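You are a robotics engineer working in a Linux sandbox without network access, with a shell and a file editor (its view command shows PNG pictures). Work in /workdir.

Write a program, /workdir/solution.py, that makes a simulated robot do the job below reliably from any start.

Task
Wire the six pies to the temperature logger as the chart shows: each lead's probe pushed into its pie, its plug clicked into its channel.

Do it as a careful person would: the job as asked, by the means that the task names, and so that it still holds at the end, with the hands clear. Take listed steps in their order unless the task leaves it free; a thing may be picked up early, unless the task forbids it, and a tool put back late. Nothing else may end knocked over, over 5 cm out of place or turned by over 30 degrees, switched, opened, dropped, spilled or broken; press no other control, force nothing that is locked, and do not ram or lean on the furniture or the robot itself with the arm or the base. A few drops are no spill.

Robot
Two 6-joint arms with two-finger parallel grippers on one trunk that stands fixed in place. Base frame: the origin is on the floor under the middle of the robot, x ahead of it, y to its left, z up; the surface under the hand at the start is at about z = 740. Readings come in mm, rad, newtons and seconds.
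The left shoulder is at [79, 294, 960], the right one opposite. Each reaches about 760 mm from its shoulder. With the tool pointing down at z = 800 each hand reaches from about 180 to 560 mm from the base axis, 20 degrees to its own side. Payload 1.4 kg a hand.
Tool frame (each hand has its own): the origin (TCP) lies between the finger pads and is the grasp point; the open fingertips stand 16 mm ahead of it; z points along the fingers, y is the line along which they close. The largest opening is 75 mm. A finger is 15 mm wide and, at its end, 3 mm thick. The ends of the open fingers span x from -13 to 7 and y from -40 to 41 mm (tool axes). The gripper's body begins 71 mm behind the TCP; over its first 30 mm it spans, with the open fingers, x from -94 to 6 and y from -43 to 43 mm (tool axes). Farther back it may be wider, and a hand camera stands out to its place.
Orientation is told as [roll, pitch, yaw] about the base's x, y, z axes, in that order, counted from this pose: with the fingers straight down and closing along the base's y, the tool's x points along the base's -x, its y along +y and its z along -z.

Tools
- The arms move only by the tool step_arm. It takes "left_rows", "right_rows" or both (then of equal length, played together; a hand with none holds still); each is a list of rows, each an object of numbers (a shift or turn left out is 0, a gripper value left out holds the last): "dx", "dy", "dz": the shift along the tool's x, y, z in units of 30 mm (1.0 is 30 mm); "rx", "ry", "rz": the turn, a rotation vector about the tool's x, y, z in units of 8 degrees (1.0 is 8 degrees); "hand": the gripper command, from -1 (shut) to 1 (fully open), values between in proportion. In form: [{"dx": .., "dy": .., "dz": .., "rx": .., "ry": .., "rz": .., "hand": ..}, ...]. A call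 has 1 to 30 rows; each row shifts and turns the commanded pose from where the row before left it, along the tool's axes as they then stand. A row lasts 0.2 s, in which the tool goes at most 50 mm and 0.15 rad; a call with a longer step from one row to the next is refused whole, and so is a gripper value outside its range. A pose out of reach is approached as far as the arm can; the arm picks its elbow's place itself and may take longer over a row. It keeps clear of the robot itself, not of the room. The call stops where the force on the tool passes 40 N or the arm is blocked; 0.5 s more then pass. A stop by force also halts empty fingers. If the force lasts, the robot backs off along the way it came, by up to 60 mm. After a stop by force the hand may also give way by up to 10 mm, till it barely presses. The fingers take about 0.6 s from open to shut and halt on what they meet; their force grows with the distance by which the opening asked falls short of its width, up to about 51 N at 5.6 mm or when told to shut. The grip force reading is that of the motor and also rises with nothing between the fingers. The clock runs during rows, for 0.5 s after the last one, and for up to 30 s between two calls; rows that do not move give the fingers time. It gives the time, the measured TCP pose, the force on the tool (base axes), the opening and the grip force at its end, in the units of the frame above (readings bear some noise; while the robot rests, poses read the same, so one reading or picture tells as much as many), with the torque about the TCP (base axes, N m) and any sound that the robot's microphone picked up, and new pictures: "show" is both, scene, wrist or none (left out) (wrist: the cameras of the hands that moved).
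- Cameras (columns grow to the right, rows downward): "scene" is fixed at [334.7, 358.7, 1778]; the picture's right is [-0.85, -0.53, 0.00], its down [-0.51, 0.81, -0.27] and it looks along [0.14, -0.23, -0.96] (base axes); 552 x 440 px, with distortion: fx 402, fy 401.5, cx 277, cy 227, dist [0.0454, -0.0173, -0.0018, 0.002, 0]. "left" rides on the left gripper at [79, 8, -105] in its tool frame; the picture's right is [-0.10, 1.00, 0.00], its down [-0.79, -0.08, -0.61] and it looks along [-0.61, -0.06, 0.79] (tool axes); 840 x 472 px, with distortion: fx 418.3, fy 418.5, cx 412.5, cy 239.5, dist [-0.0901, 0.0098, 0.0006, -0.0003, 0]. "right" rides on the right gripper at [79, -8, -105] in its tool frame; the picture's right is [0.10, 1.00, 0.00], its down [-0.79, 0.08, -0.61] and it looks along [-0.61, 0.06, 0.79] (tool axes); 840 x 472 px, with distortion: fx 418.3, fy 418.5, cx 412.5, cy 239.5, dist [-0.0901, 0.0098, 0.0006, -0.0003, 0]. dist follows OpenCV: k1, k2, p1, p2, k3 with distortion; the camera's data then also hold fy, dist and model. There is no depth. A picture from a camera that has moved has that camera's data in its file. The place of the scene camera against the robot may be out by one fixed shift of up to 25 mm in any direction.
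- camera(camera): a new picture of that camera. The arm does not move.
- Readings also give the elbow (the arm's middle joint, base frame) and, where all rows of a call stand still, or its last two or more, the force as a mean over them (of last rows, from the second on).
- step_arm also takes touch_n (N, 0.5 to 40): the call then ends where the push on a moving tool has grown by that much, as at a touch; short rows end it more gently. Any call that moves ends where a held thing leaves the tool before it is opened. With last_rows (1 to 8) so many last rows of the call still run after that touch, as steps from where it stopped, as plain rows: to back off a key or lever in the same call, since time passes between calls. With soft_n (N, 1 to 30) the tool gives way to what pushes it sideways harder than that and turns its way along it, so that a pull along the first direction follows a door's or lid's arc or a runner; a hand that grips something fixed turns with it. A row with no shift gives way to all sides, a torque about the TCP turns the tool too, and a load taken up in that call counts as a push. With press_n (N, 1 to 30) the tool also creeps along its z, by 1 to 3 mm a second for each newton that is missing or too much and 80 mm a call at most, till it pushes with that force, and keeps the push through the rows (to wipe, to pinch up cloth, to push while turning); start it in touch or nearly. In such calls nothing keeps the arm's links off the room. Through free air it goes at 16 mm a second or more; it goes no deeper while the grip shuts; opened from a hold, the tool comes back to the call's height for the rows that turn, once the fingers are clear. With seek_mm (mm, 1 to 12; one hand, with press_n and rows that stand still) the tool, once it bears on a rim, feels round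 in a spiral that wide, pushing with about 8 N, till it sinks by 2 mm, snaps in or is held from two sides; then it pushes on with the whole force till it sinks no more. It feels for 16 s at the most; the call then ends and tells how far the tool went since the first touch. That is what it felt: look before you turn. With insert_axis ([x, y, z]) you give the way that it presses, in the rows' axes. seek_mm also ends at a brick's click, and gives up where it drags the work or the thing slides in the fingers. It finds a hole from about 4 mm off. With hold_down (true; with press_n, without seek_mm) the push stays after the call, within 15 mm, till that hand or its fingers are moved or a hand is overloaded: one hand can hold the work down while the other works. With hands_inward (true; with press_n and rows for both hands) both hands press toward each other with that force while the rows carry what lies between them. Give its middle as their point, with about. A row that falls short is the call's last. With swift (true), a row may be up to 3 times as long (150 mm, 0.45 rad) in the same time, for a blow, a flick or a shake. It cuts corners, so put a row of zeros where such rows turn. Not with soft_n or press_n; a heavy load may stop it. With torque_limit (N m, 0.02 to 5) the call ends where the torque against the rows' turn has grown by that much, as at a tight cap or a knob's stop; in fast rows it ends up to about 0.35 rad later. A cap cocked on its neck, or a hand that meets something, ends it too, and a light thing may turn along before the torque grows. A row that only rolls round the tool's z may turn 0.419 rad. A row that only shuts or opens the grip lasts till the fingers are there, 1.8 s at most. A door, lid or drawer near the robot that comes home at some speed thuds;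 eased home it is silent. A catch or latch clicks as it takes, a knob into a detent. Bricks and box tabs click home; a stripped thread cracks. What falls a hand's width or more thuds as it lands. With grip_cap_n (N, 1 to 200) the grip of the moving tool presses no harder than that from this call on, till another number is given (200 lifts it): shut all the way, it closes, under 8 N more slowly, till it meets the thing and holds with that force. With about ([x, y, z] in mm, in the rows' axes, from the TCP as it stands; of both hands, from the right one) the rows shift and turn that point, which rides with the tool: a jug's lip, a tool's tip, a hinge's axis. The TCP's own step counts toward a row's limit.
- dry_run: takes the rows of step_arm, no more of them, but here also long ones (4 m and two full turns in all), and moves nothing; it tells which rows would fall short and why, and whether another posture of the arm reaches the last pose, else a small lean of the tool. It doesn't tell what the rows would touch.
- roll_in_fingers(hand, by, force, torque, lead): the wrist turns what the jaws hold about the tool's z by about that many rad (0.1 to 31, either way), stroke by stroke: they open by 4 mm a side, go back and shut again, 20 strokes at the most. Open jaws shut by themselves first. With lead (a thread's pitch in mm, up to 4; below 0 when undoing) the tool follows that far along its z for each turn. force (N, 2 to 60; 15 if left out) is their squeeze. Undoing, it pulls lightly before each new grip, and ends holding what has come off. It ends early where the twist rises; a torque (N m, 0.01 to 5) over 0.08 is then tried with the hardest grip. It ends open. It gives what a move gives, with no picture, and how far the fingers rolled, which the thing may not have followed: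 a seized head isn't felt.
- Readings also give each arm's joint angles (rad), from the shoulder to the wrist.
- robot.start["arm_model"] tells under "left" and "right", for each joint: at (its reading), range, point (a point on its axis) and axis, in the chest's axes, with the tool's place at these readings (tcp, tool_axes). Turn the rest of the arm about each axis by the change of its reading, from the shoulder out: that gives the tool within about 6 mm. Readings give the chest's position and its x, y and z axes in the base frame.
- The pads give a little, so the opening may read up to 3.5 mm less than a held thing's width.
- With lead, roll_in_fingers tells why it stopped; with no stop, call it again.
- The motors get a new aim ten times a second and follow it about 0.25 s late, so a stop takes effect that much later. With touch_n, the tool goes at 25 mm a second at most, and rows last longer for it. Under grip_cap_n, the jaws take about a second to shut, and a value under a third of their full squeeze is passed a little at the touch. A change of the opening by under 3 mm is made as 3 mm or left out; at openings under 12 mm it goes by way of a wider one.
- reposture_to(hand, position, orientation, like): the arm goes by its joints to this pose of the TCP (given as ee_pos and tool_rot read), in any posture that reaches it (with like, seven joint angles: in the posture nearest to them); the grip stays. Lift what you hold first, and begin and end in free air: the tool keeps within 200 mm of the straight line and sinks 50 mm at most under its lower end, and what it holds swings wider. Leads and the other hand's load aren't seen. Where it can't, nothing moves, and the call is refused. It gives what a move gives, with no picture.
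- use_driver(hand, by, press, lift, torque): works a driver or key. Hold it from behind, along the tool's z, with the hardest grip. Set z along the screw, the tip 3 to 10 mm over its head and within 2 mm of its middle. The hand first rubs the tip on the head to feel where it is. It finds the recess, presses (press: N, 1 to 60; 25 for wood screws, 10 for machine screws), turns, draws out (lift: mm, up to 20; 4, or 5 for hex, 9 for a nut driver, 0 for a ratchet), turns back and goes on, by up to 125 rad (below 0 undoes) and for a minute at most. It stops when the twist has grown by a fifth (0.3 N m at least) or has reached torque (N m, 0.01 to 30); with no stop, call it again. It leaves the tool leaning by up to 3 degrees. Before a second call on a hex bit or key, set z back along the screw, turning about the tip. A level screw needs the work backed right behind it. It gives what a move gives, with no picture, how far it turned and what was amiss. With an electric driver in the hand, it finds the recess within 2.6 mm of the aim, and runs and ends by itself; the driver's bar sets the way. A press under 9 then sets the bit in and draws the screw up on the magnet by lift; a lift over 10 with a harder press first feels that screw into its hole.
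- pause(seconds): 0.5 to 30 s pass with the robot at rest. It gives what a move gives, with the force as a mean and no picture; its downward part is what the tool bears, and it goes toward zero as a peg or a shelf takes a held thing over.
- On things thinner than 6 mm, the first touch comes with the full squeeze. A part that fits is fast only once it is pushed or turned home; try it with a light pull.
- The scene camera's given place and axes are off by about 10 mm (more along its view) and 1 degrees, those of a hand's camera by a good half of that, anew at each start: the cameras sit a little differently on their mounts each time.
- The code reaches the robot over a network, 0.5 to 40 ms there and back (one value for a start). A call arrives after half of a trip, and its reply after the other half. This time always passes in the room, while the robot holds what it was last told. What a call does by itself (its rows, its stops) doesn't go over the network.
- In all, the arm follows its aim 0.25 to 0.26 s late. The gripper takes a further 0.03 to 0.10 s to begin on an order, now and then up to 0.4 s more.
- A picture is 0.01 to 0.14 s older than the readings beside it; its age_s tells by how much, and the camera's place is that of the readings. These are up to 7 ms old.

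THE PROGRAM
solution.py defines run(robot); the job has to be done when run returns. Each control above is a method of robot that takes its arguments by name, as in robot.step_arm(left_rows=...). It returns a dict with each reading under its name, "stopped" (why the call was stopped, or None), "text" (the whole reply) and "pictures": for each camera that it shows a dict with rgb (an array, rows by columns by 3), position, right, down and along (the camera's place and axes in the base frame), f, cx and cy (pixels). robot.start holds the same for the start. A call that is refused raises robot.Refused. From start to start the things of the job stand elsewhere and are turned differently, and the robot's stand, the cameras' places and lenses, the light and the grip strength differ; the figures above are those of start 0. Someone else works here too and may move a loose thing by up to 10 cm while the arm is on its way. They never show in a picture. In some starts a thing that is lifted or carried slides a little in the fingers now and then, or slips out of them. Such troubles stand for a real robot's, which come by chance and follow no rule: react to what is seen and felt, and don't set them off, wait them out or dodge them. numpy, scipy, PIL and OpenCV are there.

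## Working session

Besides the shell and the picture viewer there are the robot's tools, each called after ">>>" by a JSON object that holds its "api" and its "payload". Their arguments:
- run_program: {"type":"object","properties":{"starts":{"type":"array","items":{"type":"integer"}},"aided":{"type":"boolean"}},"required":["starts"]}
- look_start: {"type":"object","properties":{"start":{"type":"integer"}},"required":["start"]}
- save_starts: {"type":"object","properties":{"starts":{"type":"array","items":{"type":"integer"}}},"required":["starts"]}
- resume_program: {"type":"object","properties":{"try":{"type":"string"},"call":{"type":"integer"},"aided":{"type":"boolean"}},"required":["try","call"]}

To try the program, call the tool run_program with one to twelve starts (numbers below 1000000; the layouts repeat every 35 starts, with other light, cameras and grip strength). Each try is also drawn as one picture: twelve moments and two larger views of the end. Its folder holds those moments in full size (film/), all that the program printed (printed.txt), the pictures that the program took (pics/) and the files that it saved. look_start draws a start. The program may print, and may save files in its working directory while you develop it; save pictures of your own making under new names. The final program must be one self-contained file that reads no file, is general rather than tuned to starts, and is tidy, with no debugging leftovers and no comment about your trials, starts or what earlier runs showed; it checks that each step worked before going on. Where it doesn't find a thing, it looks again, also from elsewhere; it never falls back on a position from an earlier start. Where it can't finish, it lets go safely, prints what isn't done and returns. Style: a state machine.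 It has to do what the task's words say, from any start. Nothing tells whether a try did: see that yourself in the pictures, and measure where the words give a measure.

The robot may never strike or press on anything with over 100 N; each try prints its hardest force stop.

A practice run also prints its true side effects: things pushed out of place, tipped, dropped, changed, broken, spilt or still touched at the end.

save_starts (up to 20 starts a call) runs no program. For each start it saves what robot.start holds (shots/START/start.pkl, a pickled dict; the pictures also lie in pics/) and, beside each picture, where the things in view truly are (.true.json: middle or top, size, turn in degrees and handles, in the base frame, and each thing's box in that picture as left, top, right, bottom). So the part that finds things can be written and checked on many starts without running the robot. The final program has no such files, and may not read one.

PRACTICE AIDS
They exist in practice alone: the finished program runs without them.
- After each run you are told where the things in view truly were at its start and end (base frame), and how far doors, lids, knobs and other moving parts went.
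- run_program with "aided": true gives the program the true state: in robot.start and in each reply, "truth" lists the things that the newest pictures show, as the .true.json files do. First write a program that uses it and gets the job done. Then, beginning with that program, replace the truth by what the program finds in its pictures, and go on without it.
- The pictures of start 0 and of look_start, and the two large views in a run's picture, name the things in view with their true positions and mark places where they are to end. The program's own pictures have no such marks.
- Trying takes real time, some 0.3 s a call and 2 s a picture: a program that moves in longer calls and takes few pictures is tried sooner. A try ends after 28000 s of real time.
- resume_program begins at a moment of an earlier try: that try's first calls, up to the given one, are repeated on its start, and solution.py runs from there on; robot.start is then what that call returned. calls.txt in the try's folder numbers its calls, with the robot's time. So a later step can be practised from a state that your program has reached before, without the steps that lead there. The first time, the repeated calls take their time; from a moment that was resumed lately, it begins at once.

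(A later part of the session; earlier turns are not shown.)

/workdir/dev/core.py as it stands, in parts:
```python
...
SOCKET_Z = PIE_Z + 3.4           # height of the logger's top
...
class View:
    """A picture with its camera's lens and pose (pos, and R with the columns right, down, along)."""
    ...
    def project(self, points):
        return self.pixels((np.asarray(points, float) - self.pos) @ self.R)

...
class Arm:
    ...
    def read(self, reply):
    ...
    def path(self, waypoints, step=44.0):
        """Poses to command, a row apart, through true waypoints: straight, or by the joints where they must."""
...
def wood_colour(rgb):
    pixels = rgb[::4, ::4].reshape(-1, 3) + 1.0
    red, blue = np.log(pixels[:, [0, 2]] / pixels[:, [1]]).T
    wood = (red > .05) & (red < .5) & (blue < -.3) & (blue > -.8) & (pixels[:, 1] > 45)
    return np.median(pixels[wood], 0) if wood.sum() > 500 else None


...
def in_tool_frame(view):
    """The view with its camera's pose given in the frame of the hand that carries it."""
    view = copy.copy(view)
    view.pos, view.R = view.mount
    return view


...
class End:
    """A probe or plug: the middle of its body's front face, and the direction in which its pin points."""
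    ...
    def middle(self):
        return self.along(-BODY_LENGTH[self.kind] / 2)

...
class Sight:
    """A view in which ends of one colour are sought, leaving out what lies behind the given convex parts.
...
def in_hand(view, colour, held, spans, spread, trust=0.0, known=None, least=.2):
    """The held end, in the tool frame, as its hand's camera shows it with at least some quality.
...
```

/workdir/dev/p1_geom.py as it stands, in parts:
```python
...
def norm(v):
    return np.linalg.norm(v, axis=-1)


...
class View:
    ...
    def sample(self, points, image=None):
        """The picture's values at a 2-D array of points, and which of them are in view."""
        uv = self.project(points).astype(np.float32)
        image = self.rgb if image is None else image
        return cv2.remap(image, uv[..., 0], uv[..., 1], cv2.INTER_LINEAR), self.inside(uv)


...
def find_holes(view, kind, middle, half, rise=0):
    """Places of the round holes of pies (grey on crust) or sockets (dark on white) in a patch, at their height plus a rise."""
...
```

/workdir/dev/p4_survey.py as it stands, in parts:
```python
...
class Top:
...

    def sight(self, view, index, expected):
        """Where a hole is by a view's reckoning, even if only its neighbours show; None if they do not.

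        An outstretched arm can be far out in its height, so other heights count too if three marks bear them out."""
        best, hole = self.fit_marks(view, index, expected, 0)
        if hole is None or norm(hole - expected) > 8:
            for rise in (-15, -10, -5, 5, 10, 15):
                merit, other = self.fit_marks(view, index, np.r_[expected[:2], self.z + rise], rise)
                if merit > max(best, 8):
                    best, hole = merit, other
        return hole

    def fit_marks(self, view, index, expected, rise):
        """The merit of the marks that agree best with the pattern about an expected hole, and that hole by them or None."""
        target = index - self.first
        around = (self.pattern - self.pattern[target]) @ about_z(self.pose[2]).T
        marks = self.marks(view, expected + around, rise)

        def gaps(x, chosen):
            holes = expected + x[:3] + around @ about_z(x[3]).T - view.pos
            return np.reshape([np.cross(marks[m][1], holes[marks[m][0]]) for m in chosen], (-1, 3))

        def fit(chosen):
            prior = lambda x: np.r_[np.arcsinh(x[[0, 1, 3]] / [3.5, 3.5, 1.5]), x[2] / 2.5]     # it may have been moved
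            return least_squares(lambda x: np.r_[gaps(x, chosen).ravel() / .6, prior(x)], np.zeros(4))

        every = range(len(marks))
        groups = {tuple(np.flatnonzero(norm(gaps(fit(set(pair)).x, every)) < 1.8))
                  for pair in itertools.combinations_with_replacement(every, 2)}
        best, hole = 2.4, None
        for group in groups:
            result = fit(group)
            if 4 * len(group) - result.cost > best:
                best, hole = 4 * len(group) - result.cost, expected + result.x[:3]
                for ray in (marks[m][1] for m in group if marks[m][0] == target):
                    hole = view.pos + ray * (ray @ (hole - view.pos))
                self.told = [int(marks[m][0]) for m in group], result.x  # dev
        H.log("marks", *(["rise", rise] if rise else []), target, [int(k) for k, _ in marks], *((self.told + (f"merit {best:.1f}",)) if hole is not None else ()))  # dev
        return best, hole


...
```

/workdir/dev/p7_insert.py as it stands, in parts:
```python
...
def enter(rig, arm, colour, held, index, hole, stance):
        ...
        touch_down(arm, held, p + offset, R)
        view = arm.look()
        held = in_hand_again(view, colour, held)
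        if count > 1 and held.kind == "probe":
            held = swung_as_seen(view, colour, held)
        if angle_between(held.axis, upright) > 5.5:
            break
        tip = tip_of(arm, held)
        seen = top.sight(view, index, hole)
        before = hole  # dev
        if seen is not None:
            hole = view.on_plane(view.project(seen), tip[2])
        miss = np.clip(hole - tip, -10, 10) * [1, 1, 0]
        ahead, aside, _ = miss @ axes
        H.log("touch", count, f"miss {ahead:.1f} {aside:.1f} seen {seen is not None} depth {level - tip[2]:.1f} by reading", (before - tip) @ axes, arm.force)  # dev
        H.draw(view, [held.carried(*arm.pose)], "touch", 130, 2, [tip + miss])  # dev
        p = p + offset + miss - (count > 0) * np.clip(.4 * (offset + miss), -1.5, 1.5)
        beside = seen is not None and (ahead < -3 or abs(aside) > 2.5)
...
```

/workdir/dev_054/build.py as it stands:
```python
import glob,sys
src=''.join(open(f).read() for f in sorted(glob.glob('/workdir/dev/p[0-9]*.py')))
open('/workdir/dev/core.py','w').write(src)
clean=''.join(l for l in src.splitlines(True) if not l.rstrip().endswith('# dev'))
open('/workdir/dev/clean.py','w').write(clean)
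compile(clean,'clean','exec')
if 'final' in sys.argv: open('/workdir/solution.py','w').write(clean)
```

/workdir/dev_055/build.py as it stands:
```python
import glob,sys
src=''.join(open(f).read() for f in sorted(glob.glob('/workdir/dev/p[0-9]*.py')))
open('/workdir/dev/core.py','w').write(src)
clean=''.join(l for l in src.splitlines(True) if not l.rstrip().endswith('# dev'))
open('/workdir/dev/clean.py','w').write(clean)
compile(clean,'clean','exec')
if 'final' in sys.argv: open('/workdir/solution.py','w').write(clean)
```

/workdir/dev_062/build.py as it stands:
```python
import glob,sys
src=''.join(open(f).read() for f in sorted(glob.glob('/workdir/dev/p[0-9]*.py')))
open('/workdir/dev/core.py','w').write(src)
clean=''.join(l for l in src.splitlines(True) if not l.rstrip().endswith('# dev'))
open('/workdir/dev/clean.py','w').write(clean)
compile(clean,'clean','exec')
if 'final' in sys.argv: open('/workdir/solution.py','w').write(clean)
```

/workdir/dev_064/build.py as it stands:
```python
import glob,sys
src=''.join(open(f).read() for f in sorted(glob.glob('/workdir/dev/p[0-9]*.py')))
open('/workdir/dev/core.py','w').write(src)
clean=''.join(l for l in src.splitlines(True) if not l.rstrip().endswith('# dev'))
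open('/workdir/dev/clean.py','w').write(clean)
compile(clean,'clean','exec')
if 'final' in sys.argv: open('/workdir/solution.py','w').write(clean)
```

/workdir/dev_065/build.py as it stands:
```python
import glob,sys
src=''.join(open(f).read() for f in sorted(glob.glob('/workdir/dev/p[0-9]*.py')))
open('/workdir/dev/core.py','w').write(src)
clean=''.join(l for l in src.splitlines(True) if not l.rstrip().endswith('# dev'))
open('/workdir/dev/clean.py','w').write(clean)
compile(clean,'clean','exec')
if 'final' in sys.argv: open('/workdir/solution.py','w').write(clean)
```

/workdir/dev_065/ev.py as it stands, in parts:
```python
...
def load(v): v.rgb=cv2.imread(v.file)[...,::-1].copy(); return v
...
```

View /workdir/tmp/m.png

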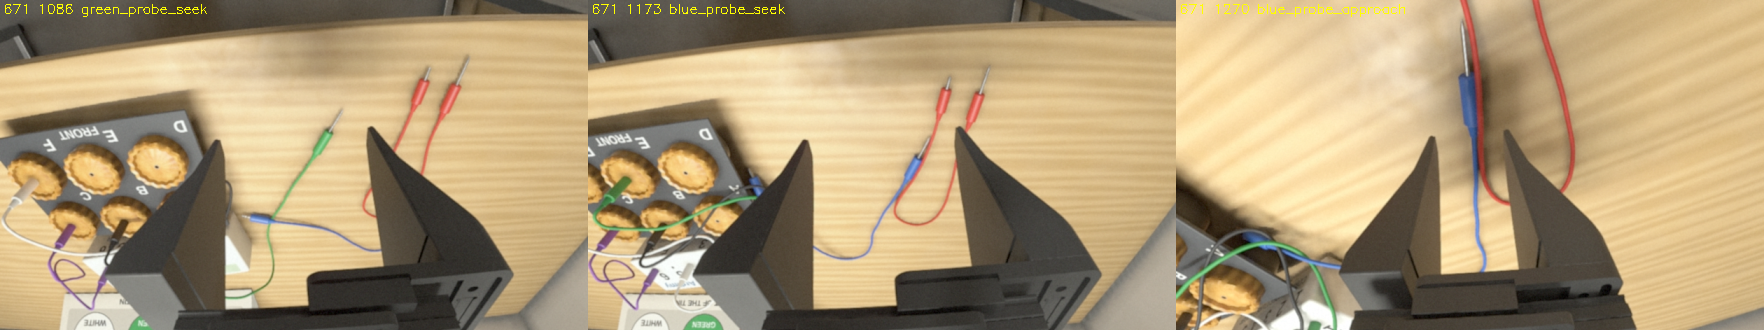

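```bash
cd /workdir; python3 dev/build.py final; python3 tmp/unused.py; python3 -c "import solution; print('ok')"; grep -nE "H\.|# dev|open\(|pickle|truth" solution.py | head; wc -l solution.py; cp solution.py tmp/final_068.py; cp -r dev dev_068; diff tmp/final_064.py solution.py | grep -c '^[<>]'; ls runs | grep -E "start(1086|1087|1088|1090|1091|1093|1095|1098|1102|1106|1109|1112)$"
```

```text
unused def __str__
attrs never read set()
undefined set()
ok
729:GRIP_TO_FRONT = {kind: length - 3.2 for kind, length in BODY_LENGTH.items()}
2373 solution.py
61
```

>>> {"api": "run_program", "payload": {"starts": [1086,1087,1088,1090,1091,1093,1095,1098,1102,1106,1109,1112]}}

```text
start 1086: the program ran to its end; ended at 994 s after 1047 calls; force stops 0; side effects: none; picture: runs/068_start1086/film.png
truly, at the start (base frame, mm): red lead middle [410.0, 470.0, 743.0]; red probe middle [275.0, 465.0, 746.0], turned -80.0 degrees; red plug middle [288.0, 429.0, 746.0], turned -80.0 degrees; blue lead middle [503.0, 339.0, 744.0]; blue probe middle [375.0, 387.0, 746.0], turned -102.0 degrees; blue plug middle [378.0, 345.0, 746.0], turned -106.0 degrees; green lead middle [436.0, 317.0, 743.0]; green probe middle [303.0, 304.0, 746.0], turned -76.0 degrees; green plug middle [317.0, 269.0, 746.0], turned -76.0 degrees; black lead middle [473.0, -164.0, 743.0]; black probe middle [342.0, -135.0, 746.0], turned -94.0 degrees; black plug middle [345.0, -173.0, 746.0], turned -94.0 degrees; white lead middle [365.0, -208.0, 743.0]; white probe middle [238.0, -164.0, 746.0], turned -101.0 degrees; white plug middle [237.0, -203.0, 746.0], turned -101.0 degrees; purple lead middle [431.0, -257.0, 744.0]
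truly, at the end (base frame, mm): red lead middle [407.0, 115.0, 833.0]; red probe middle [291.0, 143.0, 798.0], turned -124.0 degrees; red plug middle [472.0, 88.0, 807.0], turned 35.0 degrees; blue lead middle [468.0, 97.0, 832.0]; blue probe middle [373.0, 139.0, 798.0], turned -138.0 degrees; blue plug middle [472.0, 16.0, 807.0], turned 9.0 degrees; green lead middle [392.0, 123.0, 833.0]; green probe middle [287.0, 61.0, 798.0], turned 21.0 degrees; green plug middle [472.0, 160.0, 807.0], turned -94.0 degrees; black lead middle [437.0, 149.0, 817.0]; black probe middle [369.0, 57.0, 798.0], turned -48.0 degrees; black plug middle [472.0, 124.0, 807.0], turned -19.0 degrees; white lead middle [407.0, 47.0, 827.0]; white probe middle [283.0, -21.0, 798.0], turned -24.0 degrees; white plug middle [472.0, 52.0, 807.0], turned -34.0 degrees; purple lead middle [425.0, -15.0, 821.0]
all six pies are wired

start 1087: the program ran to its end; ended at 1264 s after 1349 calls; force stops 0; side effects: none; picture: runs/068_start1087/film.png
truly, at the start (base frame, mm): red lead middle [527.0, 357.0, 744.0]; red probe middle [400.0, 395.0, 746.0], turned -97.0 degrees; red plug middle [398.0, 360.0, 746.0], turned -98.0 degrees; blue lead middle [461.0, 359.0, 743.0]; blue probe middle [343.0, 296.0, 746.0], turned -54.0 degrees; blue plug middle [370.0, 269.0, 746.0], turned -54.0 degrees; green lead middle [406.0, 145.0, 743.0]; green probe middle [290.0, 212.0, 746.0], turned -112.0 degrees; green plug middle [281.0, 175.0, 746.0], turned -112.0 degrees; black lead middle [411.0, -266.0, 743.0]; black probe middle [282.0, -230.0, 746.0], turned -97.0 degrees; black plug middle [283.0, -269.0, 746.0], turned -97.0 degrees; white lead middle [420.0,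 -354.0, 743.0]; white probe middle [289.0, -326.0, 746.0], turned -94.0 degrees; white plug middle [292.0, -364.0, 746.0], turned -94.0 degrees; purple lead middle [522.0, -450.0, 743.0]
truly, at the end (base frame, mm): red lead middle [347.0, 28.0, 839.0]; red probe middle [231.0, 51.0, 798.0], turned -88.0 degrees; red plug middle [416.0, -14.0, 807.0], turned 14.0 degrees; blue lead middle [405.0, -25.0, 831.0]; blue probe middle [313.0, 57.0, 798.0], turned -127.0 degrees; blue plug middle [418.0, -86.0, 807.0], turned -42.0 degrees; green lead middle [341.0, -31.0, 842.0]; green probe middle [237.0, -31.0, 798.0], turned 99.0 degrees; green plug middle [414.0, 58.0, 807.0], turned -111.0 degrees; black lead middle [374.0, 63.0, 815.0]; black probe middle [319.0, -24.0, 798.0], turned -37.0 degrees; black plug middle [415.0, 22.0, 807.0], turned -26.0 degrees; white lead middle [348.0, -61.0, 811.0]; white probe middle [243.0, -112.0, 798.0], turned -21.0 degrees; white plug middle [417.0, -50.0, 807.0], turned 78.0 degrees; purple lead middle [376.0, -70.0, 805.0]
enter: the white plug does not find its hole
all six pies are wired

start 1088: the program ran to its end; ended at 2208 s after 2221 calls; force stops 0; side effects: none; picture: runs/068_start1088/film.png
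truly, at the start (base frame, mm): red lead middle [463.0, 359.0, 743.0]; red probe middle [332.0, 412.0, 746.0], turned -104.0 degrees; red plug middle [342.0, 370.0, 746.0], turned -108.0 degrees; blue lead middle [519.0, 331.0, 744.0]; blue probe middle [382.0, 302.0, 746.0], turned -75.0 degrees; blue plug middle [423.0, 250.0, 746.0], turned -63.0 degrees; green lead middle [434.0, 129.0, 743.0]; green probe middle [308.0, 166.0, 746.0], turned -104.0 degrees; green plug middle [305.0, 128.0, 746.0], turned -104.0 degrees; black lead middle [551.0, -160.0, 743.0]; black probe middle [426.0, -209.0, 746.0], turned -60.0 degrees; black plug middle [451.0, -239.0, 746.0], turned -60.0 degrees; white lead middle [404.0, -294.0, 743.0]; white probe middle [270.0, -289.0, 746.0], turned -84.0 degrees; white plug middle [280.0, -326.0, 746.0], turned -84.0 degrees; purple lead middle [438.0, -464.0, 743.0]
truly, at the end (base frame, mm): red lead middle [374.0, 6.0, 825.0]; red probe middle [279.0, 50.0, 798.0], turned -104.0 degrees; red plug middle [454.0, -16.0, 807.0], turned -151.0 degrees; blue lead middle [444.0, -25.0, 827.0]; blue probe middle [361.0, 48.0, 798.0], turned -121.0 degrees; blue plug middle [440.0, -86.0, 807.0], turned -60.0 degrees; green lead middle [331.0, 28.0, 813.0]; green probe middle [277.0, -32.0, 798.0], turned 41.0 degrees; black lead middle [433.0, 48.0, 805.0]; black probe middle [359.0, -34.0, 798.0], turned -44.0 degrees; black plug middle [462.0, 19.0, 807.0], turned -92.0 degrees; white lead middle [379.0, -42.0, 826.0]; white probe middle [275.0, -114.0, 798.0], turned -40.0 degrees; white plug middle [447.0, -51.0, 807.0], turned -13.0 degrees; purple lead middle [417.0, -133.0, 816.0]; purple probe middle [357.0, -116.0, 798.0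], turned -99.0 degrees
swing: the green plug is not in the fingers
enter: the green plug does not find its hole
pick: the fingers did not close on the green probe alone
lift: the green probe is not in the fingers
enter: the red probe does not find its hole
enter: the green plug does not find its hole
enter: the green plug does not find its hole
not done: the green plug

start 1090: the program ran to its end; ended at 1114 s after 1190 calls; force stops 0; side effects: none; picture: runs/068_start1090/film.png
truly, at the start (base frame, mm): red lead middle [557.0, 320.0, 743.0]; red probe middle [450.0, 402.0, 746.0], turned -119.0 degrees; red plug middle [437.0, 365.0, 746.0], turned -119.0 degrees; blue lead middle [498.0, 238.0, 743.0]; blue probe middle [380.0, 301.0, 746.0], turned -110.0 degrees; blue plug middle [373.0, 264.0, 746.0], turned -110.0 degrees; green lead middle [440.0, 161.0, 743.0]; green probe middle [309.0, 191.0, 746.0], turned -94.0 degrees; green plug middle [312.0, 152.0, 746.0], turned -94.0 degrees; black lead middle [576.0, -204.0, 743.0]; black probe middle [442.0, -206.0, 746.0], turned -81.0 degrees; black plug middle [454.0, -243.0, 746.0], turned -81.0 degrees; white lead middle [571.0, -337.0, 743.0]; white probe middle [443.0, -298.0, 746.0], turned -98.0 degrees; white plug middle [443.0, -336.0, 746.0], turned -98.0 degrees; purple lead middle [514.0, -440.0, 743.0]
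truly, at the end (base frame, mm): red lead middle [454.0, 12.0, 828.0]; red probe middle [348.0, 69.0, 798.0], turned -115.0 degrees; red plug middle [520.0, -19.0, 807.0], turned -82.0 degrees; blue lead middle [501.0, -16.0, 828.0]; blue probe middle [429.0, 61.0, 798.0], turned -114.0 degrees; blue plug middle [519.0, -91.0, 807.0], turned -67.0 degrees; green lead middle [465.0, 44.0, 825.0]; green probe middle [340.0, -13.0, 798.0], turned -150.0 degrees; green plug middle [521.0, 53.0, 807.0], turned -101.0 degrees; black lead middle [497.0, 53.0, 810.0]; black probe middle [422.0, -20.0, 798.0], turned -59.0 degrees; black plug middle [521.0, 17.0, 807.0], turned -35.0 degrees; white lead middle [446.0, -31.0, 824.0]; white probe middle [333.0, -94.0, 798.0], turned -59.0 degrees; white plug middle [520.0, -55.0, 807.0], turned -15.0 degrees; purple lead middle [483.0, -108.0, 824.0]
lift: the blue probe sits too near the edge of the pads
all six pies are wired

start 1091: the program ran to its end; ended at 1030 s after 1082 calls; force stops 0; side effects: none; picture: runs/068_start1091/film.png
truly, at the start (base frame, mm): red lead middle [476.0, 477.0, 747.0]; red probe middle [350.0, 519.0, 746.0], turned -101.0 degrees; red plug middle [349.0, 480.0, 746.0], turned -102.0 degrees; blue lead middle [560.0, 496.0, 743.0]; blue probe middle [436.0, 446.0, 746.0], turned -60.0 degrees; blue plug middle [461.0, 417.0, 746.0], turned -60.0 degrees; green lead middle [467.0, 415.0, 743.0]; green probe middle [343.0, 362.0, 746.0], turned -59.0 degrees; green plug middle [368.0, 333.0, 746.0], turned -58.0 degrees; black lead middle [616.0, -81.0, 743.0]; black probe middle [483.0, -89.0, 746.0], turned -80.0 degrees; black plug middle [495.0, -125.0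, 746.0], turned -80.0 degrees; white lead middle [632.0, -158.0, 743.0]; white probe middle [500.0, -186.0, 746.0], turned -68.0 degrees; white plug middle [520.0, -219.0, 746.0], turned -68.0 degrees; purple lead middle [508.0, -251.0, 742.0]
truly, at the end (base frame, mm): red lead middle [514.0, 193.0, 831.0]; red probe middle [394.0, 185.0, 798.0], turned -93.0 degrees; red plug middle [582.0, 146.0, 807.0], turned 18.0 degrees; blue lead middle [564.0, 172.0, 842.0]; blue probe middle [476.0, 189.0, 798.0], turned -121.0 degrees; blue plug middle [585.0, 74.0, 807.0], turned -126.0 degrees; green lead middle [487.0, 188.0, 823.0]; green probe middle [398.0, 103.0, 798.0], turned 107.0 degrees; green plug middle [578.0, 217.0, 807.0], turned -97.0 degrees; black lead middle [532.0, 204.0, 816.0]; black probe middle [480.0, 107.0, 798.0], turned -57.0 degrees; black plug middle [580.0, 181.0, 807.0], turned -28.0 degrees; white lead middle [502.0, 106.0, 825.0]; white probe middle [402.0, 21.0, 798.0], turned -61.0 degrees; white plug middle [583.0, 109.0, 807.0], turned -34.0 degrees; purple lead middle [567.0, -2.0, 809.0]
all six pies are wired

start 1093: the program ran to its end; ended at 986 s after 1061 calls; force stops 0; side effects: none; picture: runs/068_start1093/film.png
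truly, at the start (base frame, mm): red lead middle [516.0, 541.0, 743.0]; red probe middle [382.0, 555.0, 746.0], turned -88.0 degrees; red plug middle [390.0, 517.0, 746.0], turned -88.0 degrees; blue lead middle [413.0, 394.0, 744.0]; blue probe middle [282.0, 396.0, 746.0], turned 85.0 degrees; blue plug middle [296.0, 354.0, 746.0], turned 108.0 degrees; green lead middle [418.0, 320.0, 743.0]; green probe middle [288.0, 296.0, 746.0], turned -74.0 degrees; green plug middle [300.0, 270.0, 746.0], turned -75.0 degrees; black lead middle [528.0, -141.0, 743.0]; black probe middle [399.0, -105.0, 746.0], turned -97.0 degrees; black plug middle [400.0, -144.0, 746.0], turned -97.0 degrees; white lead middle [490.0, -244.0, 743.0]; white probe middle [361.0, -207.0, 746.0], turned -97.0 degrees; white plug middle [362.0, -246.0, 746.0], turned -98.0 degrees; purple lead middle [471.0, -331.0, 743.0]
truly, at the end (base frame, mm): red lead middle [393.0, 63.0, 840.0]; red plug middle [477.0, 71.0, 807.0], turned 67.0 degrees; blue lead middle [439.0, 85.0, 829.0]; blue probe middle [371.0, 143.0, 802.0], turned 73.0 degrees; blue plug middle [471.0, 0.0, 807.0], turned -112.0 degrees; green lead middle [394.0, 124.0, 831.0]; green probe middle [285.0, 65.0, 798.0], turned 123.0 degrees; green plug middle [483.0, 143.0, 807.0], turned -123.0 degrees; black lead middle [432.0, 148.0, 815.0]; black probe middle [367.0, 61.0, 798.0], turned -47.0 degrees; black plug middle [480.0, 107.0, 807.0], turned -26.0 degrees; white lead middle [400.0, 56.0, 828.0]; white probe middle [281.0, -17.0, 798.0], turned -24.0 degrees; white plug middle [474.0, 36.0, 807.0], turned -3.0 degrees; purple lead middle [424.0, -20.0, 821.0]; purple probe middle [363.0, -21.0, 798.0], turned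 -91.0 degrees
all six pies are wired

start 1095: the program ran to its end; ended at 992 s after 1062 calls; force stops 0; side effects: none; picture: runs/068_start1095/film.png
truly, at the start (base frame, mm): red lead middle [430.0, 549.0, 743.0]; red probe middle [296.0, 533.0, 746.0], turned -75.0 degrees; red plug middle [312.0, 498.0, 746.0], turned -75.0 degrees; blue lead middle [583.0, 425.0, 744.0]; blue probe middle [443.0, 440.0, 746.0], turned -87.0 degrees; blue plug middle [465.0, 405.0, 746.0], turned -95.0 degrees; green lead middle [506.0, 376.0, 743.0]; green probe middle [375.0, 390.0, 746.0], turned -88.0 degrees; green plug middle [378.0, 352.0, 746.0], turned -86.0 degrees; black lead middle [464.0, -61.0, 743.0]; black probe middle [333.0, -89.0, 746.0], turned -69.0 degrees; black plug middle [353.0, -123.0, 746.0], turned -69.0 degrees; white lead middle [583.0, -205.0, 743.0]; white probe middle [455.0, -166.0, 746.0], turned -98.0 degrees; white plug middle [455.0, -205.0, 746.0], turned -98.0 degrees; purple lead middle [544.0, -283.0, 743.0]
truly, at the end (base frame, mm): red lead middle [460.0, 214.0, 818.0]; red probe middle [351.0, 219.0, 798.0], turned -109.0 degrees; red plug middle [533.0, 146.0, 807.0], turned -12.0 degrees; blue lead middle [528.0, 146.0, 833.0]; blue probe middle [433.0, 216.0, 798.0], turned -89.0 degrees; blue plug middle [534.0, 74.0, 807.0], turned -51.0 degrees; green lead middle [461.0, 192.0, 828.0]; green probe middle [348.0, 137.0, 798.0], turned 122.0 degrees; green plug middle [531.0, 218.0, 807.0], turned -81.0 degrees; black lead middle [493.0, 196.0, 813.0]; black probe middle [430.0, 134.0, 798.0], turned -25.0 degrees; black plug middle [532.0, 182.0, 807.0], turned 94.0 degrees; white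 lead middle [458.0, 130.0, 827.0]; white probe middle [345.0, 55.0, 798.0], turned -54.0 degrees; white plug middle [534.0, 110.0, 807.0], turned -31.0 degrees; purple lead middle [490.0, 54.0, 821.0]
all six pies are wired

start 1098: the program ran to its end; ended at 986 s after 1040 calls; force stops 0; side effects: none; picture: runs/068_start1098/film.png
truly, at the start (base frame, mm): red lead middle [372.0, 471.0, 743.0]; red probe middle [250.0, 527.0, 746.0], turned -106.0 degrees; blue lead middle [511.0, 408.0, 744.0]; blue probe middle [385.0, 449.0, 746.0], turned -97.0 degrees; blue plug middle [383.0, 414.0, 746.0], turned -99.0 degrees; green lead middle [447.0, 378.0, 743.0]; green probe middle [316.0, 349.0, 746.0], turned -69.0 degrees; green plug middle [336.0, 316.0, 746.0], turned -69.0 degrees; black lead middle [449.0, -96.0, 743.0]; black probe middle [317.0, -74.0, 746.0], turned -91.0 degrees; black plug middle [322.0, -111.0, 746.0], turned -89.0 degrees; white lead middle [421.0, -134.0, 743.0]; white probe middle [290.0, -163.0, 746.0], turned -69.0 degrees; white plug middle [310.0, -196.0, 746.0], turned -69.0 degrees; purple lead middle [497.0, -276.0, 743.0]; purple probe middle [370.0, -319.0, 746.0], turned -63.0 degrees
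truly, at the end (base frame, mm): red lead middle [418.0, 154.0, 836.0]; red plug middle [483.0, 117.0, 807.0], turned 21.0 degrees; blue lead middle [459.0, 121.0, 829.0]; blue probe middle [384.0, 172.0, 798.0], turned -130.0 degrees; blue plug middle [486.0, 46.0, 807.0], turned -165.0 degrees; green lead middle [405.0, 158.0, 833.0]; green plug middle [479.0, 189.0, 807.0], turned -119.0 degrees; black lead middle [465.0, 88.0, 826.0]; black probe middle [385.0, 90.0, 798.0], turned -56.0 degrees; black plug middle [481.0, 153.0, 807.0], turned -55.0 degrees; white lead middle [436.0, 66.0, 832.0]; white probe middle [303.0, 8.0, 798.0], turned -76.0 degrees; white plug middle [484.0, 81.0, 807.0], turned -92.0 degrees; purple lead middle [448.0, 10.0, 822.0]; purple probe middle [385.0, 8.0, 798.0], turned -93.0 degrees; purple plug middle [488.0, 10.0, 807.0], turned -72.0 degrees
all six pies are wired

start 1102: the program ran to its end; ended at 999 s after 1046 calls; force stops 0; side effects: none; picture: runs/068_start1102/film.png
truly, at the start (base frame, mm): red lead middle [462.0, 435.0, 743.0]; red probe middle [329.0, 451.0, 746.0], turned -88.0 degrees; red plug middle [336.0, 413.0, 746.0], turned -88.0 degrees; blue lead middle [467.0, 363.0, 743.0]; blue probe middle [333.0, 368.0, 746.0], turned -84.0 degrees; blue plug middle [343.0, 331.0, 746.0], turned -84.0 degrees; green lead middle [474.0, 279.0, 743.0]; green probe middle [346.0, 242.0, 746.0], turned -65.0 degrees; green plug middle [367.0, 210.0, 746.0], turned -65.0 degrees; black lead middle [441.0, -189.0, 743.0]; black probe middle [317.0, -138.0, 746.0], turned -104.0 degrees; black plug middle [314.0, -176.0, 746.0], turned -104.0 degrees; white lead middle [358.0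, -270.0, 743.0]; white probe middle [224.0, -265.0, 746.0], turned -84.0 degrees; white plug middle [234.0, -302.0, 746.0], turned -84.0 degrees; purple lead middle [424.0, -428.0, 743.0]
truly, at the end (base frame, mm): red lead middle [333.0, 20.0, 843.0]; red probe middle [252.0, 117.0, 798.0], turned -137.0 degrees; red plug middle [425.0, 47.0, 807.0], turned -19.0 degrees; blue lead middle [395.0, 27.0, 823.0]; blue probe middle [334.0, 118.0, 798.0], turned -119.0 degrees; blue plug middle [428.0, -25.0, 807.0], turned -86.0 degrees; green lead middle [352.0, 26.0, 833.0]; green probe middle [253.0, 35.0, 798.0], turned 105.0 degrees; green plug middle [423.0, 119.0, 807.0], turned -134.0 degrees; black lead middle [400.0, 119.0, 814.0]; black probe middle [335.0, 36.0, 798.0], turned -47.0 degrees; black plug middle [424.0, 83.0, 807.0], turned -26.0 degrees; white lead middle [367.0, -6.0, 817.0]; white probe middle [254.0, -47.0, 798.0], turned -16.0 degrees; white plug middle [427.0, 11.0, 807.0], turned -35.0 degrees; purple lead middle [412.0, -75.0, 802.0]
all six pies are wired

start 1106: the program ran to its end; ended at 1005 s after 1067 calls; force stops 0; side effects: none; picture: runs/068_start1106/film.png
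truly, at the start (base frame, mm): red lead middle [471.0, 456.0, 743.0]; red probe middle [337.0, 448.0, 746.0], turned -78.0 degrees; red plug middle [351.0, 412.0, 746.0], turned -78.0 degrees; blue lead middle [560.0, 405.0, 743.0]; blue probe middle [440.0, 345.0, 746.0], turned -55.0 degrees; blue plug middle [467.0, 317.0, 746.0], turned -55.0 degrees; green lead middle [542.0, 242.0, 743.0]; green probe middle [408.0, 240.0, 746.0], turned -81.0 degrees; green plug middle [420.0, 204.0, 746.0], turned -81.0 degrees; black lead middle [586.0, -210.0, 742.0]; black probe middle [461.0, -186.0, 746.0], turned -84.0 degrees; black plug middle [470.0, -224.0, 746.0], turned -84.0 degrees; white lead middle [419.0, -199.0, 743.0]; white probe middle [290.0, -236.0, 746.0], turned -66.0 degrees; white plug middle [311.0, -268.0, 746.0], turned -66.0 degrees; purple lead middle [415.0, -331.0, 743.0]
truly, at the end (base frame, mm): red lead middle [463.0, 106.0, 828.0]; red probe middle [351.0, 115.0, 798.0], turned -107.0 degrees; red plug middle [529.0, 36.0, 807.0], turned -16.0 degrees; blue lead middle [498.0, 22.0, 822.0]; blue probe middle [433.0, 111.0, 798.0], turned -103.0 degrees; blue plug middle [530.0, -36.0, 807.0], turned -71.0 degrees; green lead middle [456.0, 27.0, 849.0]; green probe middle [347.0, 33.0, 798.0], turned 125.0 degrees; green plug middle [528.0, 108.0, 807.0], turned -127.0 degrees; black lead middle [522.0, 102.0, 825.0]; black probe middle [429.0, 30.0, 798.0], turned -52.0 degrees; black plug middle [528.0, 72.0, 807.0], turned 35.0 degrees; white lead middle [461.0, -24.0, 808.0]; white probe middle [343.0, -49.0, 798.0], turned -65.0 degrees; white plug middle [530.0, 0.0, 807.0], turned -15.0 degrees; purple lead middle [487.0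, -63.0, 820.0]
all six pies are wired

start 1109: the program ran to its end; ended at 994 s after 1068 calls; force stops 0; side effects: none; picture: runs/068_start1109/film.png
truly, at the start (base frame, mm): red lead middle [490.0, 284.0, 743.0]; red probe middle [377.0, 356.0, 746.0], turned -114.0 degrees; red plug middle [367.0, 319.0, 746.0], turned -114.0 degrees; blue lead middle [524.0, 197.0, 743.0]; blue probe middle [400.0, 248.0, 746.0], turned -104.0 degrees; blue plug middle [396.0, 210.0, 746.0], turned -104.0 degrees; green lead middle [557.0, 132.0, 742.0]; green probe middle [423.0, 143.0, 746.0], turned -67.0 degrees; green plug middle [443.0, 110.0, 746.0], turned -67.0 degrees; black lead middle [465.0, -236.0, 743.0]; black probe middle [332.0, -262.0, 746.0], turned -64.0 degrees; black plug middle [354.0, -294.0, 746.0], turned -64.0 degrees; white lead middle [383.0, -342.0, 743.0]; white probe middle [249.0, -335.0, 746.0], turned -84.0 degrees; white plug middle [259.0, -373.0, 746.0], turned -84.0 degrees; purple lead middle [535.0, -593.0, 743.0]
truly, at the end (base frame, mm): red lead middle [404.0, -38.0, 840.0]; red probe middle [294.0, 7.0, 798.0], turned -126.0 degrees; red plug middle [471.0, -48.0, 807.0], turned -146.0 degrees; blue lead middle [460.0, -71.0, 830.0]; blue probe middle [376.0, 7.0, 798.0], turned -118.0 degrees; blue plug middle [470.0, -120.0, 807.0], turned -66.0 degrees; green lead middle [407.0, -66.0, 836.0]; green probe middle [294.0, -75.0, 798.0], turned -157.0 degrees; green plug middle [471.0, 23.0, 807.0], turned -103.0 degrees; black lead middle [444.0, 15.0, 816.0]; black probe middle [376.0, -75.0, 798.0], turned -58.0 degrees; black plug middle [471.0, -12.0, 807.0], turned -35.0 degrees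; white lead middle [399.0, -84.0, 826.0]; white probe middle [294.0, -157.0, 798.0], turned -24.0 degrees; white plug middle [470.0, -85.0, 807.0], turned -47.0 degrees; purple lead middle [486.0, -175.0, 829.0]
all six pies are wired

start 1112: the program ran to its end; ended at 999 s after 1050 calls; force stops 0; side effects: none; picture: runs/068_start1112/film.png
truly, at the start (base frame, mm): red lead middle [504.0, 388.0, 743.0]; red probe middle [371.0, 408.0, 746.0], turned -90.0 degrees; red plug middle [377.0, 370.0, 746.0], turned -90.0 degrees; blue lead middle [411.0, 233.0, 743.0]; blue probe middle [291.0, 291.0, 746.0], turned -107.0 degrees; blue plug middle [284.0, 253.0, 746.0], turned -108.0 degrees; green lead middle [521.0, 230.0, 743.0]; green probe middle [404.0, 165.0, 746.0], turned -51.0 degrees; green plug middle [433.0, 138.0, 746.0], turned -52.0 degrees; black lead middle [440.0, -195.0, 743.0]; black probe middle [311.0, -238.0, 746.0], turned -56.0 degrees; black plug middle [337.0, -267.0, 746.0], turned -56.0 degrees; white lead middle [594.0, -337.0, 742.0]; white probe middle [483.0, -319.0, 746.0], turned -102.0 degrees; white plug middle [481.0, -358.0, 746.0], turned -102.0 degrees; purple lead middle [538.0, -432.0, 743.0]
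truly, at the end (base frame, mm): red lead middle [459.0, 32.0, 836.0]; red probe middle [333.0, 36.0, 798.0], turned -116.0 degrees; red plug middle [530.0, -5.0, 807.0], turned -70.0 degrees; blue lead middle [515.0, 13.0, 837.0]; blue probe middle [414.0, 43.0, 798.0], turned -111.0 degrees; blue plug middle [534.0, -77.0, 807.0], turned -45.0 degrees; green lead middle [423.0, 18.0, 834.0]; green probe middle [340.0, -45.0, 798.0], turned 57.0 degrees; green plug middle [526.0, 66.0, 807.0], turned -97.0 degrees; black lead middle [520.0, 26.0, 840.0]; black probe middle [421.0, -38.0, 798.0], turned -63.0 degrees; black plug middle [528.0, 30.0, 807.0], turned 15.0 degrees; white lead middle [463.0, -42.0, 828.0]; white probe middle [347.0, -127.0, 798.0], turned -47.0 degrees; white plug middle [532.0, -42.0, 807.0], turned -16.0 degrees; purple lead middle [505.0, -125.0, 804.0]
all six pies are wired
```

```bash
cd /workdir; cat dev/near.py; ls -l --time-style=+%H:%M runs/068_*/film.png | awk '{print $6,$7}' | tr '\n' ' '; cat > dev/t104.py <<'E'
import sys,glob,json,numpy as np
P=np.array(list(map(float,sys.argv[2:5]))); out=[]
for f in sorted(glob.glob(f'runs/{sys.argv[1]}/pics/*t.json'),key=lambda f:int(f.split('/')[-1].split('_')[0])):
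    j=json.load(open(f)); d=P-np.array(j['position']); l=np.array([d@j['right'],d@j['down'],d@j['along']])
    if 90<l[2]<185 and abs(l[0])<16 and abs(l[1])<70: out.append(f.split('/')[-1][:-5].replace('_left','L').replace('_right','R'))
print(len(glob.glob(f'runs/{sys.argv[1]}/pics/*t.json')),*out)
E
echo; python3 dev/t104.py 068_start1088 469 55 802; python3 dev/t104.py 068_start1087 417 -50 802
```

```text
# crops of the pictures of a run that look closely at a point: near.py RUN x y z [maxdist]
import sys,glob,json,cv2,numpy as np; sys.path.insert(0,'dev')
from core import *
run=sys.argv[1]; P=np.array(list(map(float,sys.argv[2:5]))); D=float(sys.argv[5]) if len(sys.argv)>5 else 190
ims=[]
for f in sorted(glob.glob(f'runs/{run}/pics/*t.json')):
    j=json.load(open(f))
    if norm(np.array(j['position'])-P)>D: continue
    j['rgb']=cv2.imread(f[:-4]+'png'); v=View(j); uv=v.project(P)
    if not v.inside(uv): continue
    im=cv2.copyMakeBorder(j['rgb'],95,95,95,95,0); x,y=uv.astype(int); im=cv2.resize(im[y:y+190,x:x+190],None,fx=1.6,fy=1.6,interpolation=cv2.INTER_CUBIC)
    im=(255*(im/255.)**.7).astype(np.uint8)[::-1,::-1].copy(); cv2.putText(im,f.split('/')[-1][:-5],(2,14),0,.5,(0,255,255),1); ims.append(im)
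print(len(ims)); ims=ims[-30:]
while len(ims)%6: ims.append(ims[0]*0)
cv2.imwrite('tmp/m.png',np.vstack([np.hstack(ims[i:i+6]) for i in range(0,len(ims),6)]))
00:00 runs/068_start1086/film.png 00:00 runs/068_start1087/film.png 00:00 runs/068_start1088/film.png 00:00 runs/068_start1090/film.png 00:00 runs/068_start1091/film.png 00:00 runs/068_start1093/film.png 00:00 runs/068_start1095/film.png 00:00 runs/068_start1098/film.png 00:00 runs/068_start1102/film.png 00:00 runs/068_start1106/film.png 00:00 runs/068_start1109/film.png 00:00 runs/068_start1112/film.png 
477 231R 719L 721L 725L 731L 737L 743L 749L 755L 762L 768L 774L 776L 780L 785L 791L 798L 804L 810L 816L 822L 826L 828L 832L 838L 844L 850L 856L 862L 868L 875L 1764L 1766L 1770L 1775L 1781L 1787L 1793L 1799L 1805L 1811L 1817L 1821L 1826L 1832L 1838L 1845L 1851L 1857L 1863L 1867L 1869L 1873L 1878L 1884L 1890L 1896L 1902L 1908L 1914L 1988L 1992L 1997L 2003L 2009L 2015L 2021L 2028L 2034L 2040L 2044L 2049L 2055L 2061L 2067L 2073L 2079L 2085L 2091L 2095L 2100L 2108L 2118L 2129L 2139L 2149L 2159L
295 409R 413R 418R 429R 437R 448R 458R 469R 477R 483R 487R 493R 501R 509R 518R 526R 534R 543R 549R 553R 558R 567R 575R 583R 591R 600R 608R 684R 686R 690R 696R 1190L 1194L 1199L
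```

```bash
cd /workdir; cat > dev/t105.py <<'E'
import sys,glob,json,cv2,numpy as np; sys.path.insert(0,'dev')
from core import *
ims=[]
for run,P,ns in (('068_start1088',(469,55,802),(719,721,725,731,737,780,785,791,1770,1775,1781,2100)),('068_start1087',(417,-50,802),(409,413,418,429,437,493))):
  for n in ns:
    f=[f for f in glob.glob(f'runs/{run}/pics/*t.json') if int(f.split('/')[-1].split('_')[0])==n][0]
    j=json.load(open(f)); j['rgb']=cv2.imread(f[:-4]+'png'); v=View(j); uv=np.clip(v.project(np.array(P)+[0,0,15]),0,[839,471]); h=125
    im=cv2.copyMakeBorder(j['rgb'],h,h,h,h,0); x,y=uv.astype(int); im=im[y:y+2*h,x:x+2*h]
    im=(255*(im/255.)**.7).astype(np.uint8)[::-1,::-1].copy(); cv2.putText(im,f'{run[9:]} {n}',(2,14),0,.5,(0,255,255),1); ims.append(im)
cv2.imwrite('tmp/m.png',np.vstack([np.hstack(ims[i:i+6]) for i in range(0,len(ims),6)]))
E
python3 dev/t105.py
```

```text
(no output)
```

View /workdir/tmp/m.png

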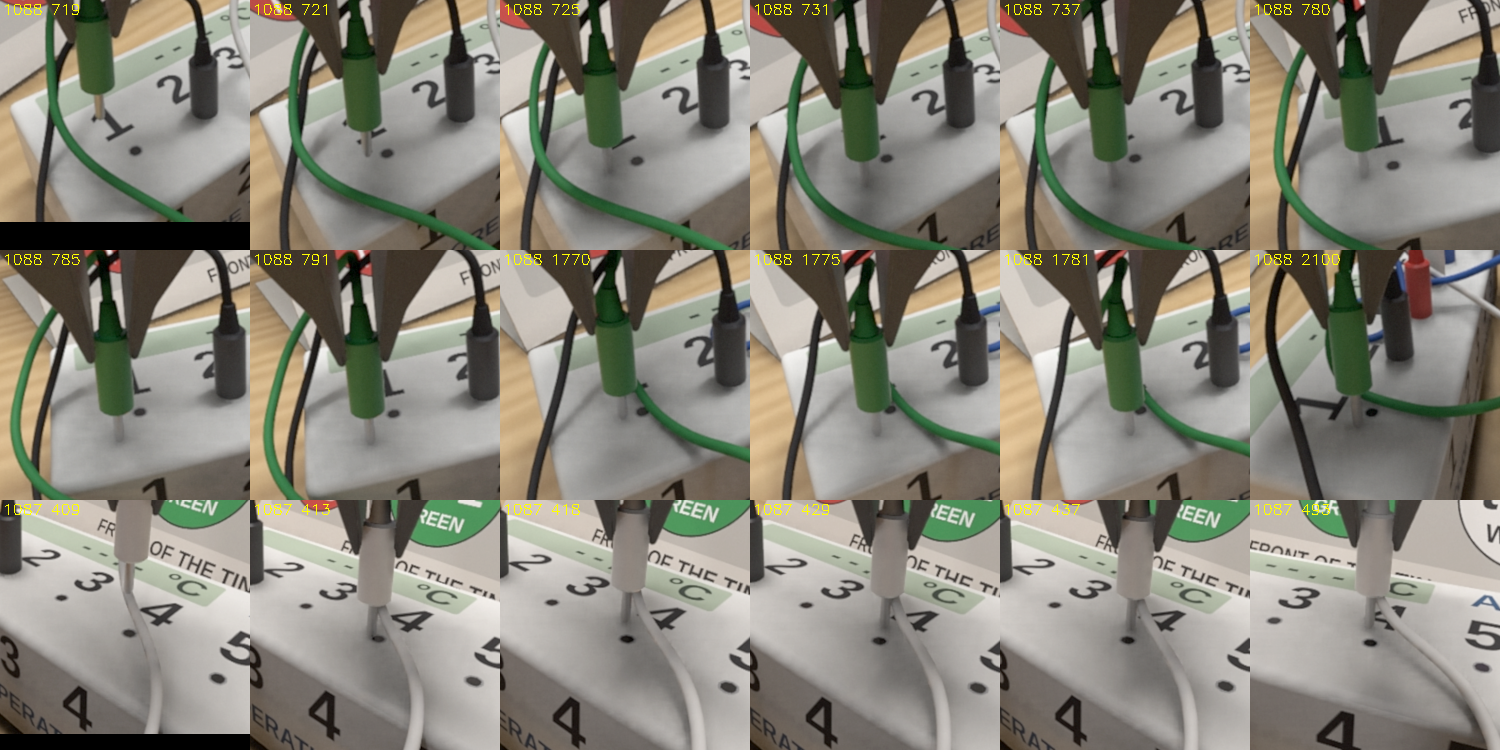

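```bash
cd /workdir; python3 - <<'E'
def rep(f,*pairs):
    s=open(f).read()
    for a,b in zip(pairs[::2],pairs[1::2]):
        assert s.count(a)==1,a
        s=s.replace(a,b)
    open(f,'w').write(s)
rep('dev/p4_survey.py',
'def sight(self, view, index, expected):','def sight(self, view, index, expected, missed=False):',
'''if three marks bear them out."""
''','''if three marks bear them out.
        Where the expected place has been tried and missed, a single mark may lie farther from it."""
''',
'''        return hole

    def fit_marks(self, view, index, expected, rise):''','''        return self.fit_marks(view, index, expected, 0, least=.6)[1] if hole is None and missed else hole

    def fit_marks(self, view, index, expected, rise, least=2.4):''',
'best, hole = 2.4, None','best, hole = least, None')
rep('dev/p7_insert.py','''        seen = top.sight(view, index, hole)
        before''','''        seen = top.sight(view, index, hole, missed=count > 1)
        before''')
E
python3 dev/build.py; cat > dev/t106.py <<'E'
import sys; sys.path.insert(0,'dev')
from ev import *
job=pickle.load(open(glob.glob('runs/066_start668/ck/*green_plug_enter.pkl')[0],'rb')); top=job.rig.tops[1]; arm=job.rig.left
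for n in (721,725,731,737,780,785,791,1775,2100):
    f=[f for f in glob.glob('runs/068_start1088/pics/*t.json') if int(f.split('/')[-1].split('_')[0])==n][0]
    j=json.load(open(f)); j['rgb']=cv2.imread(f[:-4]+'png')[...,::-1].copy(); v=View(j); v.wood,v.mount,v.width=arm.wood,arm.camera_mount,10.4
    P=np.array([469,55,SOCKET_Z]); F=find_holes(v,'socket',P,(40,40))
    if not len(F): print(n,'none'); continue
    h=F[norm(F-P).argmin()]; e=h+[-9,9,0]; L=[]; H.log=lambda *a: L.append(a)
    a=top.sight(v,6,e); first=L[0]; b=top.sight(v,6,e,True)
    print(n,len(F),h-P,first[2],'plain',None if a is None else (v.project(a)-v.project(h)),'missed',None if b is None else (v.project(b)-v.project(h)),L[-1][-1])
E
timeout 100 python3 dev/t106.py
```

```text
721 1 [ 4.7 -8.1  0. ] [2, 0, 1] plain [0. 0.] missed [0. 0.] merit 6.7
725 1 [ 3.1 -6.3  0. ] [0, 1] plain [ 0. -0.] missed [ 0. -0.] merit 6.5
731 1 [ 4. -7.  0.] [0, 1] plain [0. 0.] missed [0. 0.] merit 6.0
737 1 [ 4.3 -6.7  0. ] [0, 1] plain [-0.1 -0. ] missed [-0.1 -0. ] merit 6.1
780 2 [ 1.3 -6.4  0. ] [2, 0, 1] plain [-0.  0.] missed [-0.  0.] merit 5.1
785 1 [-35.4   2.6   0. ] [1] plain [  0.4 -58.4] missed [  0.4 -58.4] []
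791 1 [ 2.  -6.6  0. ] [2, 0, 1] plain [-0. -0.] missed [-0. -0.] merit 4.9
1775 1 [ 2.6 -6.5  0. ] [0, 1] plain [ 0.  -0.1] missed [ 0.  -0.1] merit 4.3
2100 none
```

```bash
cd /workdir; grep -h "def fingertips_in\|def measure_hands" -A22 dev/p4_survey.py | head -60; ls runs/068_start1088/pics | grep png | sort -n | head -14 | tr '\n' ' '; sed -n '719,727p' runs/068_start1088/calls.txt | cut -c1-150; cat > dev/t107.py <<'E'
import sys; sys.path.insert(0,'dev')
from ev import *
H.log=lambda *a: None; H.draw0=H.draw; H.draw=lambda *a,**k: None
job=pickle.load(open(glob.glob('runs/066_start668/ck/*green_plug_enter.pkl')[0],'rb')); arm=job.rig.left; ims=[]
fs={int(f.split('/')[-1].split('_')[0]):f for f in glob.glob('runs/068_start1088/pics/*left.json')}
print([(n,wood_colour(cv2.imread(fs[n][:-4]+'png')[...,::-1])) for n in sorted(fs)[:3]],arm.wood)
for n in (721,731,1775):
    f=fs[n]; j=json.load(open(f)); j['rgb']=cv2.imread(f[:-4]+'png')[...,::-1].copy(); v=View(j); v.wood,v.mount,v.width=wood_colour(cv2.imread(fs[min(fs)][:-4]+'png')[...,::-1]),arm.camera_mount,10.4
    e=in_hand(v,'green',job.held,(9,0,10,0,2),(9,2.5,9,.7,2),least=-1); t=in_tool_frame(v)
    print(n,e.grip,round(e.quality,2),'own',t.sample(e.middle[None,None]+e.seeming,Sight(t,'green').own)[0])
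    ims.append(H.draw0(t,[End(e.kind,e.front+e.seeming,e.axis)],None,None,1)[:,200:640])
cv2.imwrite('tmp/m.png',np.hstack(ims))
E
timeout 100 python3 dev/t107.py
```

```text
def measure_hands(rig):
    """Find where each camera sits by its fingertips, seen against the table at several openings."""
    for shift, opening in ((0, 75), (25, 45), (50, 75), (-25, 45), (75, 60), (-50, 75), (100, 45)):
        arms = [arm for arm in rig.arms if len(arm.fingertips) < 7]
        if not arms:
            return
        poses = {arm: (home_pose(arm)[0] + [abs(shift) + 30, arm.side * shift, -30], leaning(0, 0)) for arm in arms}
        rig.drive({arm: arm.path([pose]) for arm, pose in poses.items()}, opening)
        for arm in arms:
            arm.measure_fingertips(arm.look())
    if min(len(arm.fingertips) for arm in rig.arms) < 3:
        raise Trouble("the fingertips are not seen")


def holes_from_here(arm, kind, middle, half, adjust=lambda view: None):
    """Places of the holes seen with the fingers open and shut, which hide different parts of the picture."""
    found = []
    for opening in (0, FULL_OPENING) if arm.width < 30 else (FULL_OPENING, 0):
        if abs(arm.width - opening) > 5:
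            arm.stay(opening=opening)
        view = arm.look()
        adjust(view)
        for point in find_holes(view, kind, middle, half):
000_left.png 000_right.png 000_scene.png 003_left.png 004_right.png 006_left.png 007_right.png 010_left.png 011_right.png 013_left.png 014_right.png 016_left.png 018_left.png 020_left.png 719 690.7 s dry_run
720 693.0 s step_arm
721 694.1 s step_arm
722 694.2 s dry_run
723 695.8 s step_arm
724 695.8 s camera
725 697.2 s step_arm
726 697.2 s camera
727 700.0 s step_arm
[(0, array([168., 132.,  89.])), (3, array([153., 121.,  81.])), (6, array([164., 129.,  87.]))] [157. 125.  80.]
721 [ 7.2  0.9 15.3] 0.67 own [[1.]]
731 [ 7.5  1.7 15.4] 0.82 own [[1.]]
1775 [10.7  1.6 16.3] 0.76 own [[1.]]
```

```bash
cd /workdir; grep -h "def measure_fingertips" -A26 dev/p2_arm.py; cat > dev/t108.py <<'E'
import sys; sys.path.insert(0,'dev')
from ev import *
H.log=lambda *a: None; H.draw0=H.draw; H.draw=lambda *a,**k: None
job=pickle.load(open(glob.glob('runs/066_start668/ck/*green_plug_enter.pkl')[0],'rb')); rig=job.rig; arm=rig.left; ims=[]
fs={int(f.split('/')[-1].split('_')[0]):f for f in glob.glob('runs/068_start1088/pics/*left.json')}
def get(n):
    f=fs[n]; j=json.load(open(f)); j['rgb']=cv2.imread(f[:-4]+'png')[...,::-1].copy(); return View(j)
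print(arm.mount[0],json.load(open(fs[0]))['position'])
for n in (6,713,731,737):
    n=min(fs,key=lambda k:abs(k-n)); im=H.draw0(get(n),[],None,None,1)[::-1,::-1][:,190:650].copy(); cv2.putText(im,str(n),(2,14),0,.5,(0,255,255),1); ims.append(im)
cv2.imwrite('tmp/m.png',np.hstack(ims))
for n in (721,725,731,737,743,749,755,762,768): print(n,get(n).pos)
E
timeout 100 python3 dev/t108.py
```

```text
    def measure_fingertips(self, view):
        p, R = self.camera_mount
        for sign in (-1, 1):
            point = (FINGERTIP + [0, view.width / 2, 0]) * [1, sign, 1]
            pixel = find_fingertip(view.rgb, view.pixels((point - p) @ R))
            if pixel is not None:
                self.fingertips.append((point, pixel))


class Rig:
    """Both arms, and the tin and the logger by which they are calibrated."""

    def __init__(self, robot):
        self.robot = robot
        self.arms = self.left, self.right = Arm(self, "left"), Arm(self, "right")
        self.lens = View(robot.start["pictures"]["left"])
        self.tin = self.logger = None        # x, y, yaw
        self.tops = None
        self.standing = {}                   # hole: colour of the end that stands in it
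        self.snapped = self.popped = False   # whether an end was heard to go home, or to come out, since these were cleared

    def other(self, arm):
        return self.right if arm is self.left else self.left

    def drive(self, paths, opening=None, contact=False, resume=True, **options):
        """Play paths of one or both arms; the last call's reply.

[  75.9    7.5 -101.4] [238.3, 116.3, 1083.7]
721 [367.1 128.  912.1]
725 [372.7 127.6 901.4]
731 [365.  131.4 901.9]
737 [365.2 131.6 902.3]
743 [363.4 131.6 901.8]
749 [366.4 130.3 902.8]
755 [364.5 134.4 902. ]
762 [360.8 132.7 901.2]
768 [366.4 128.  901.8]
```

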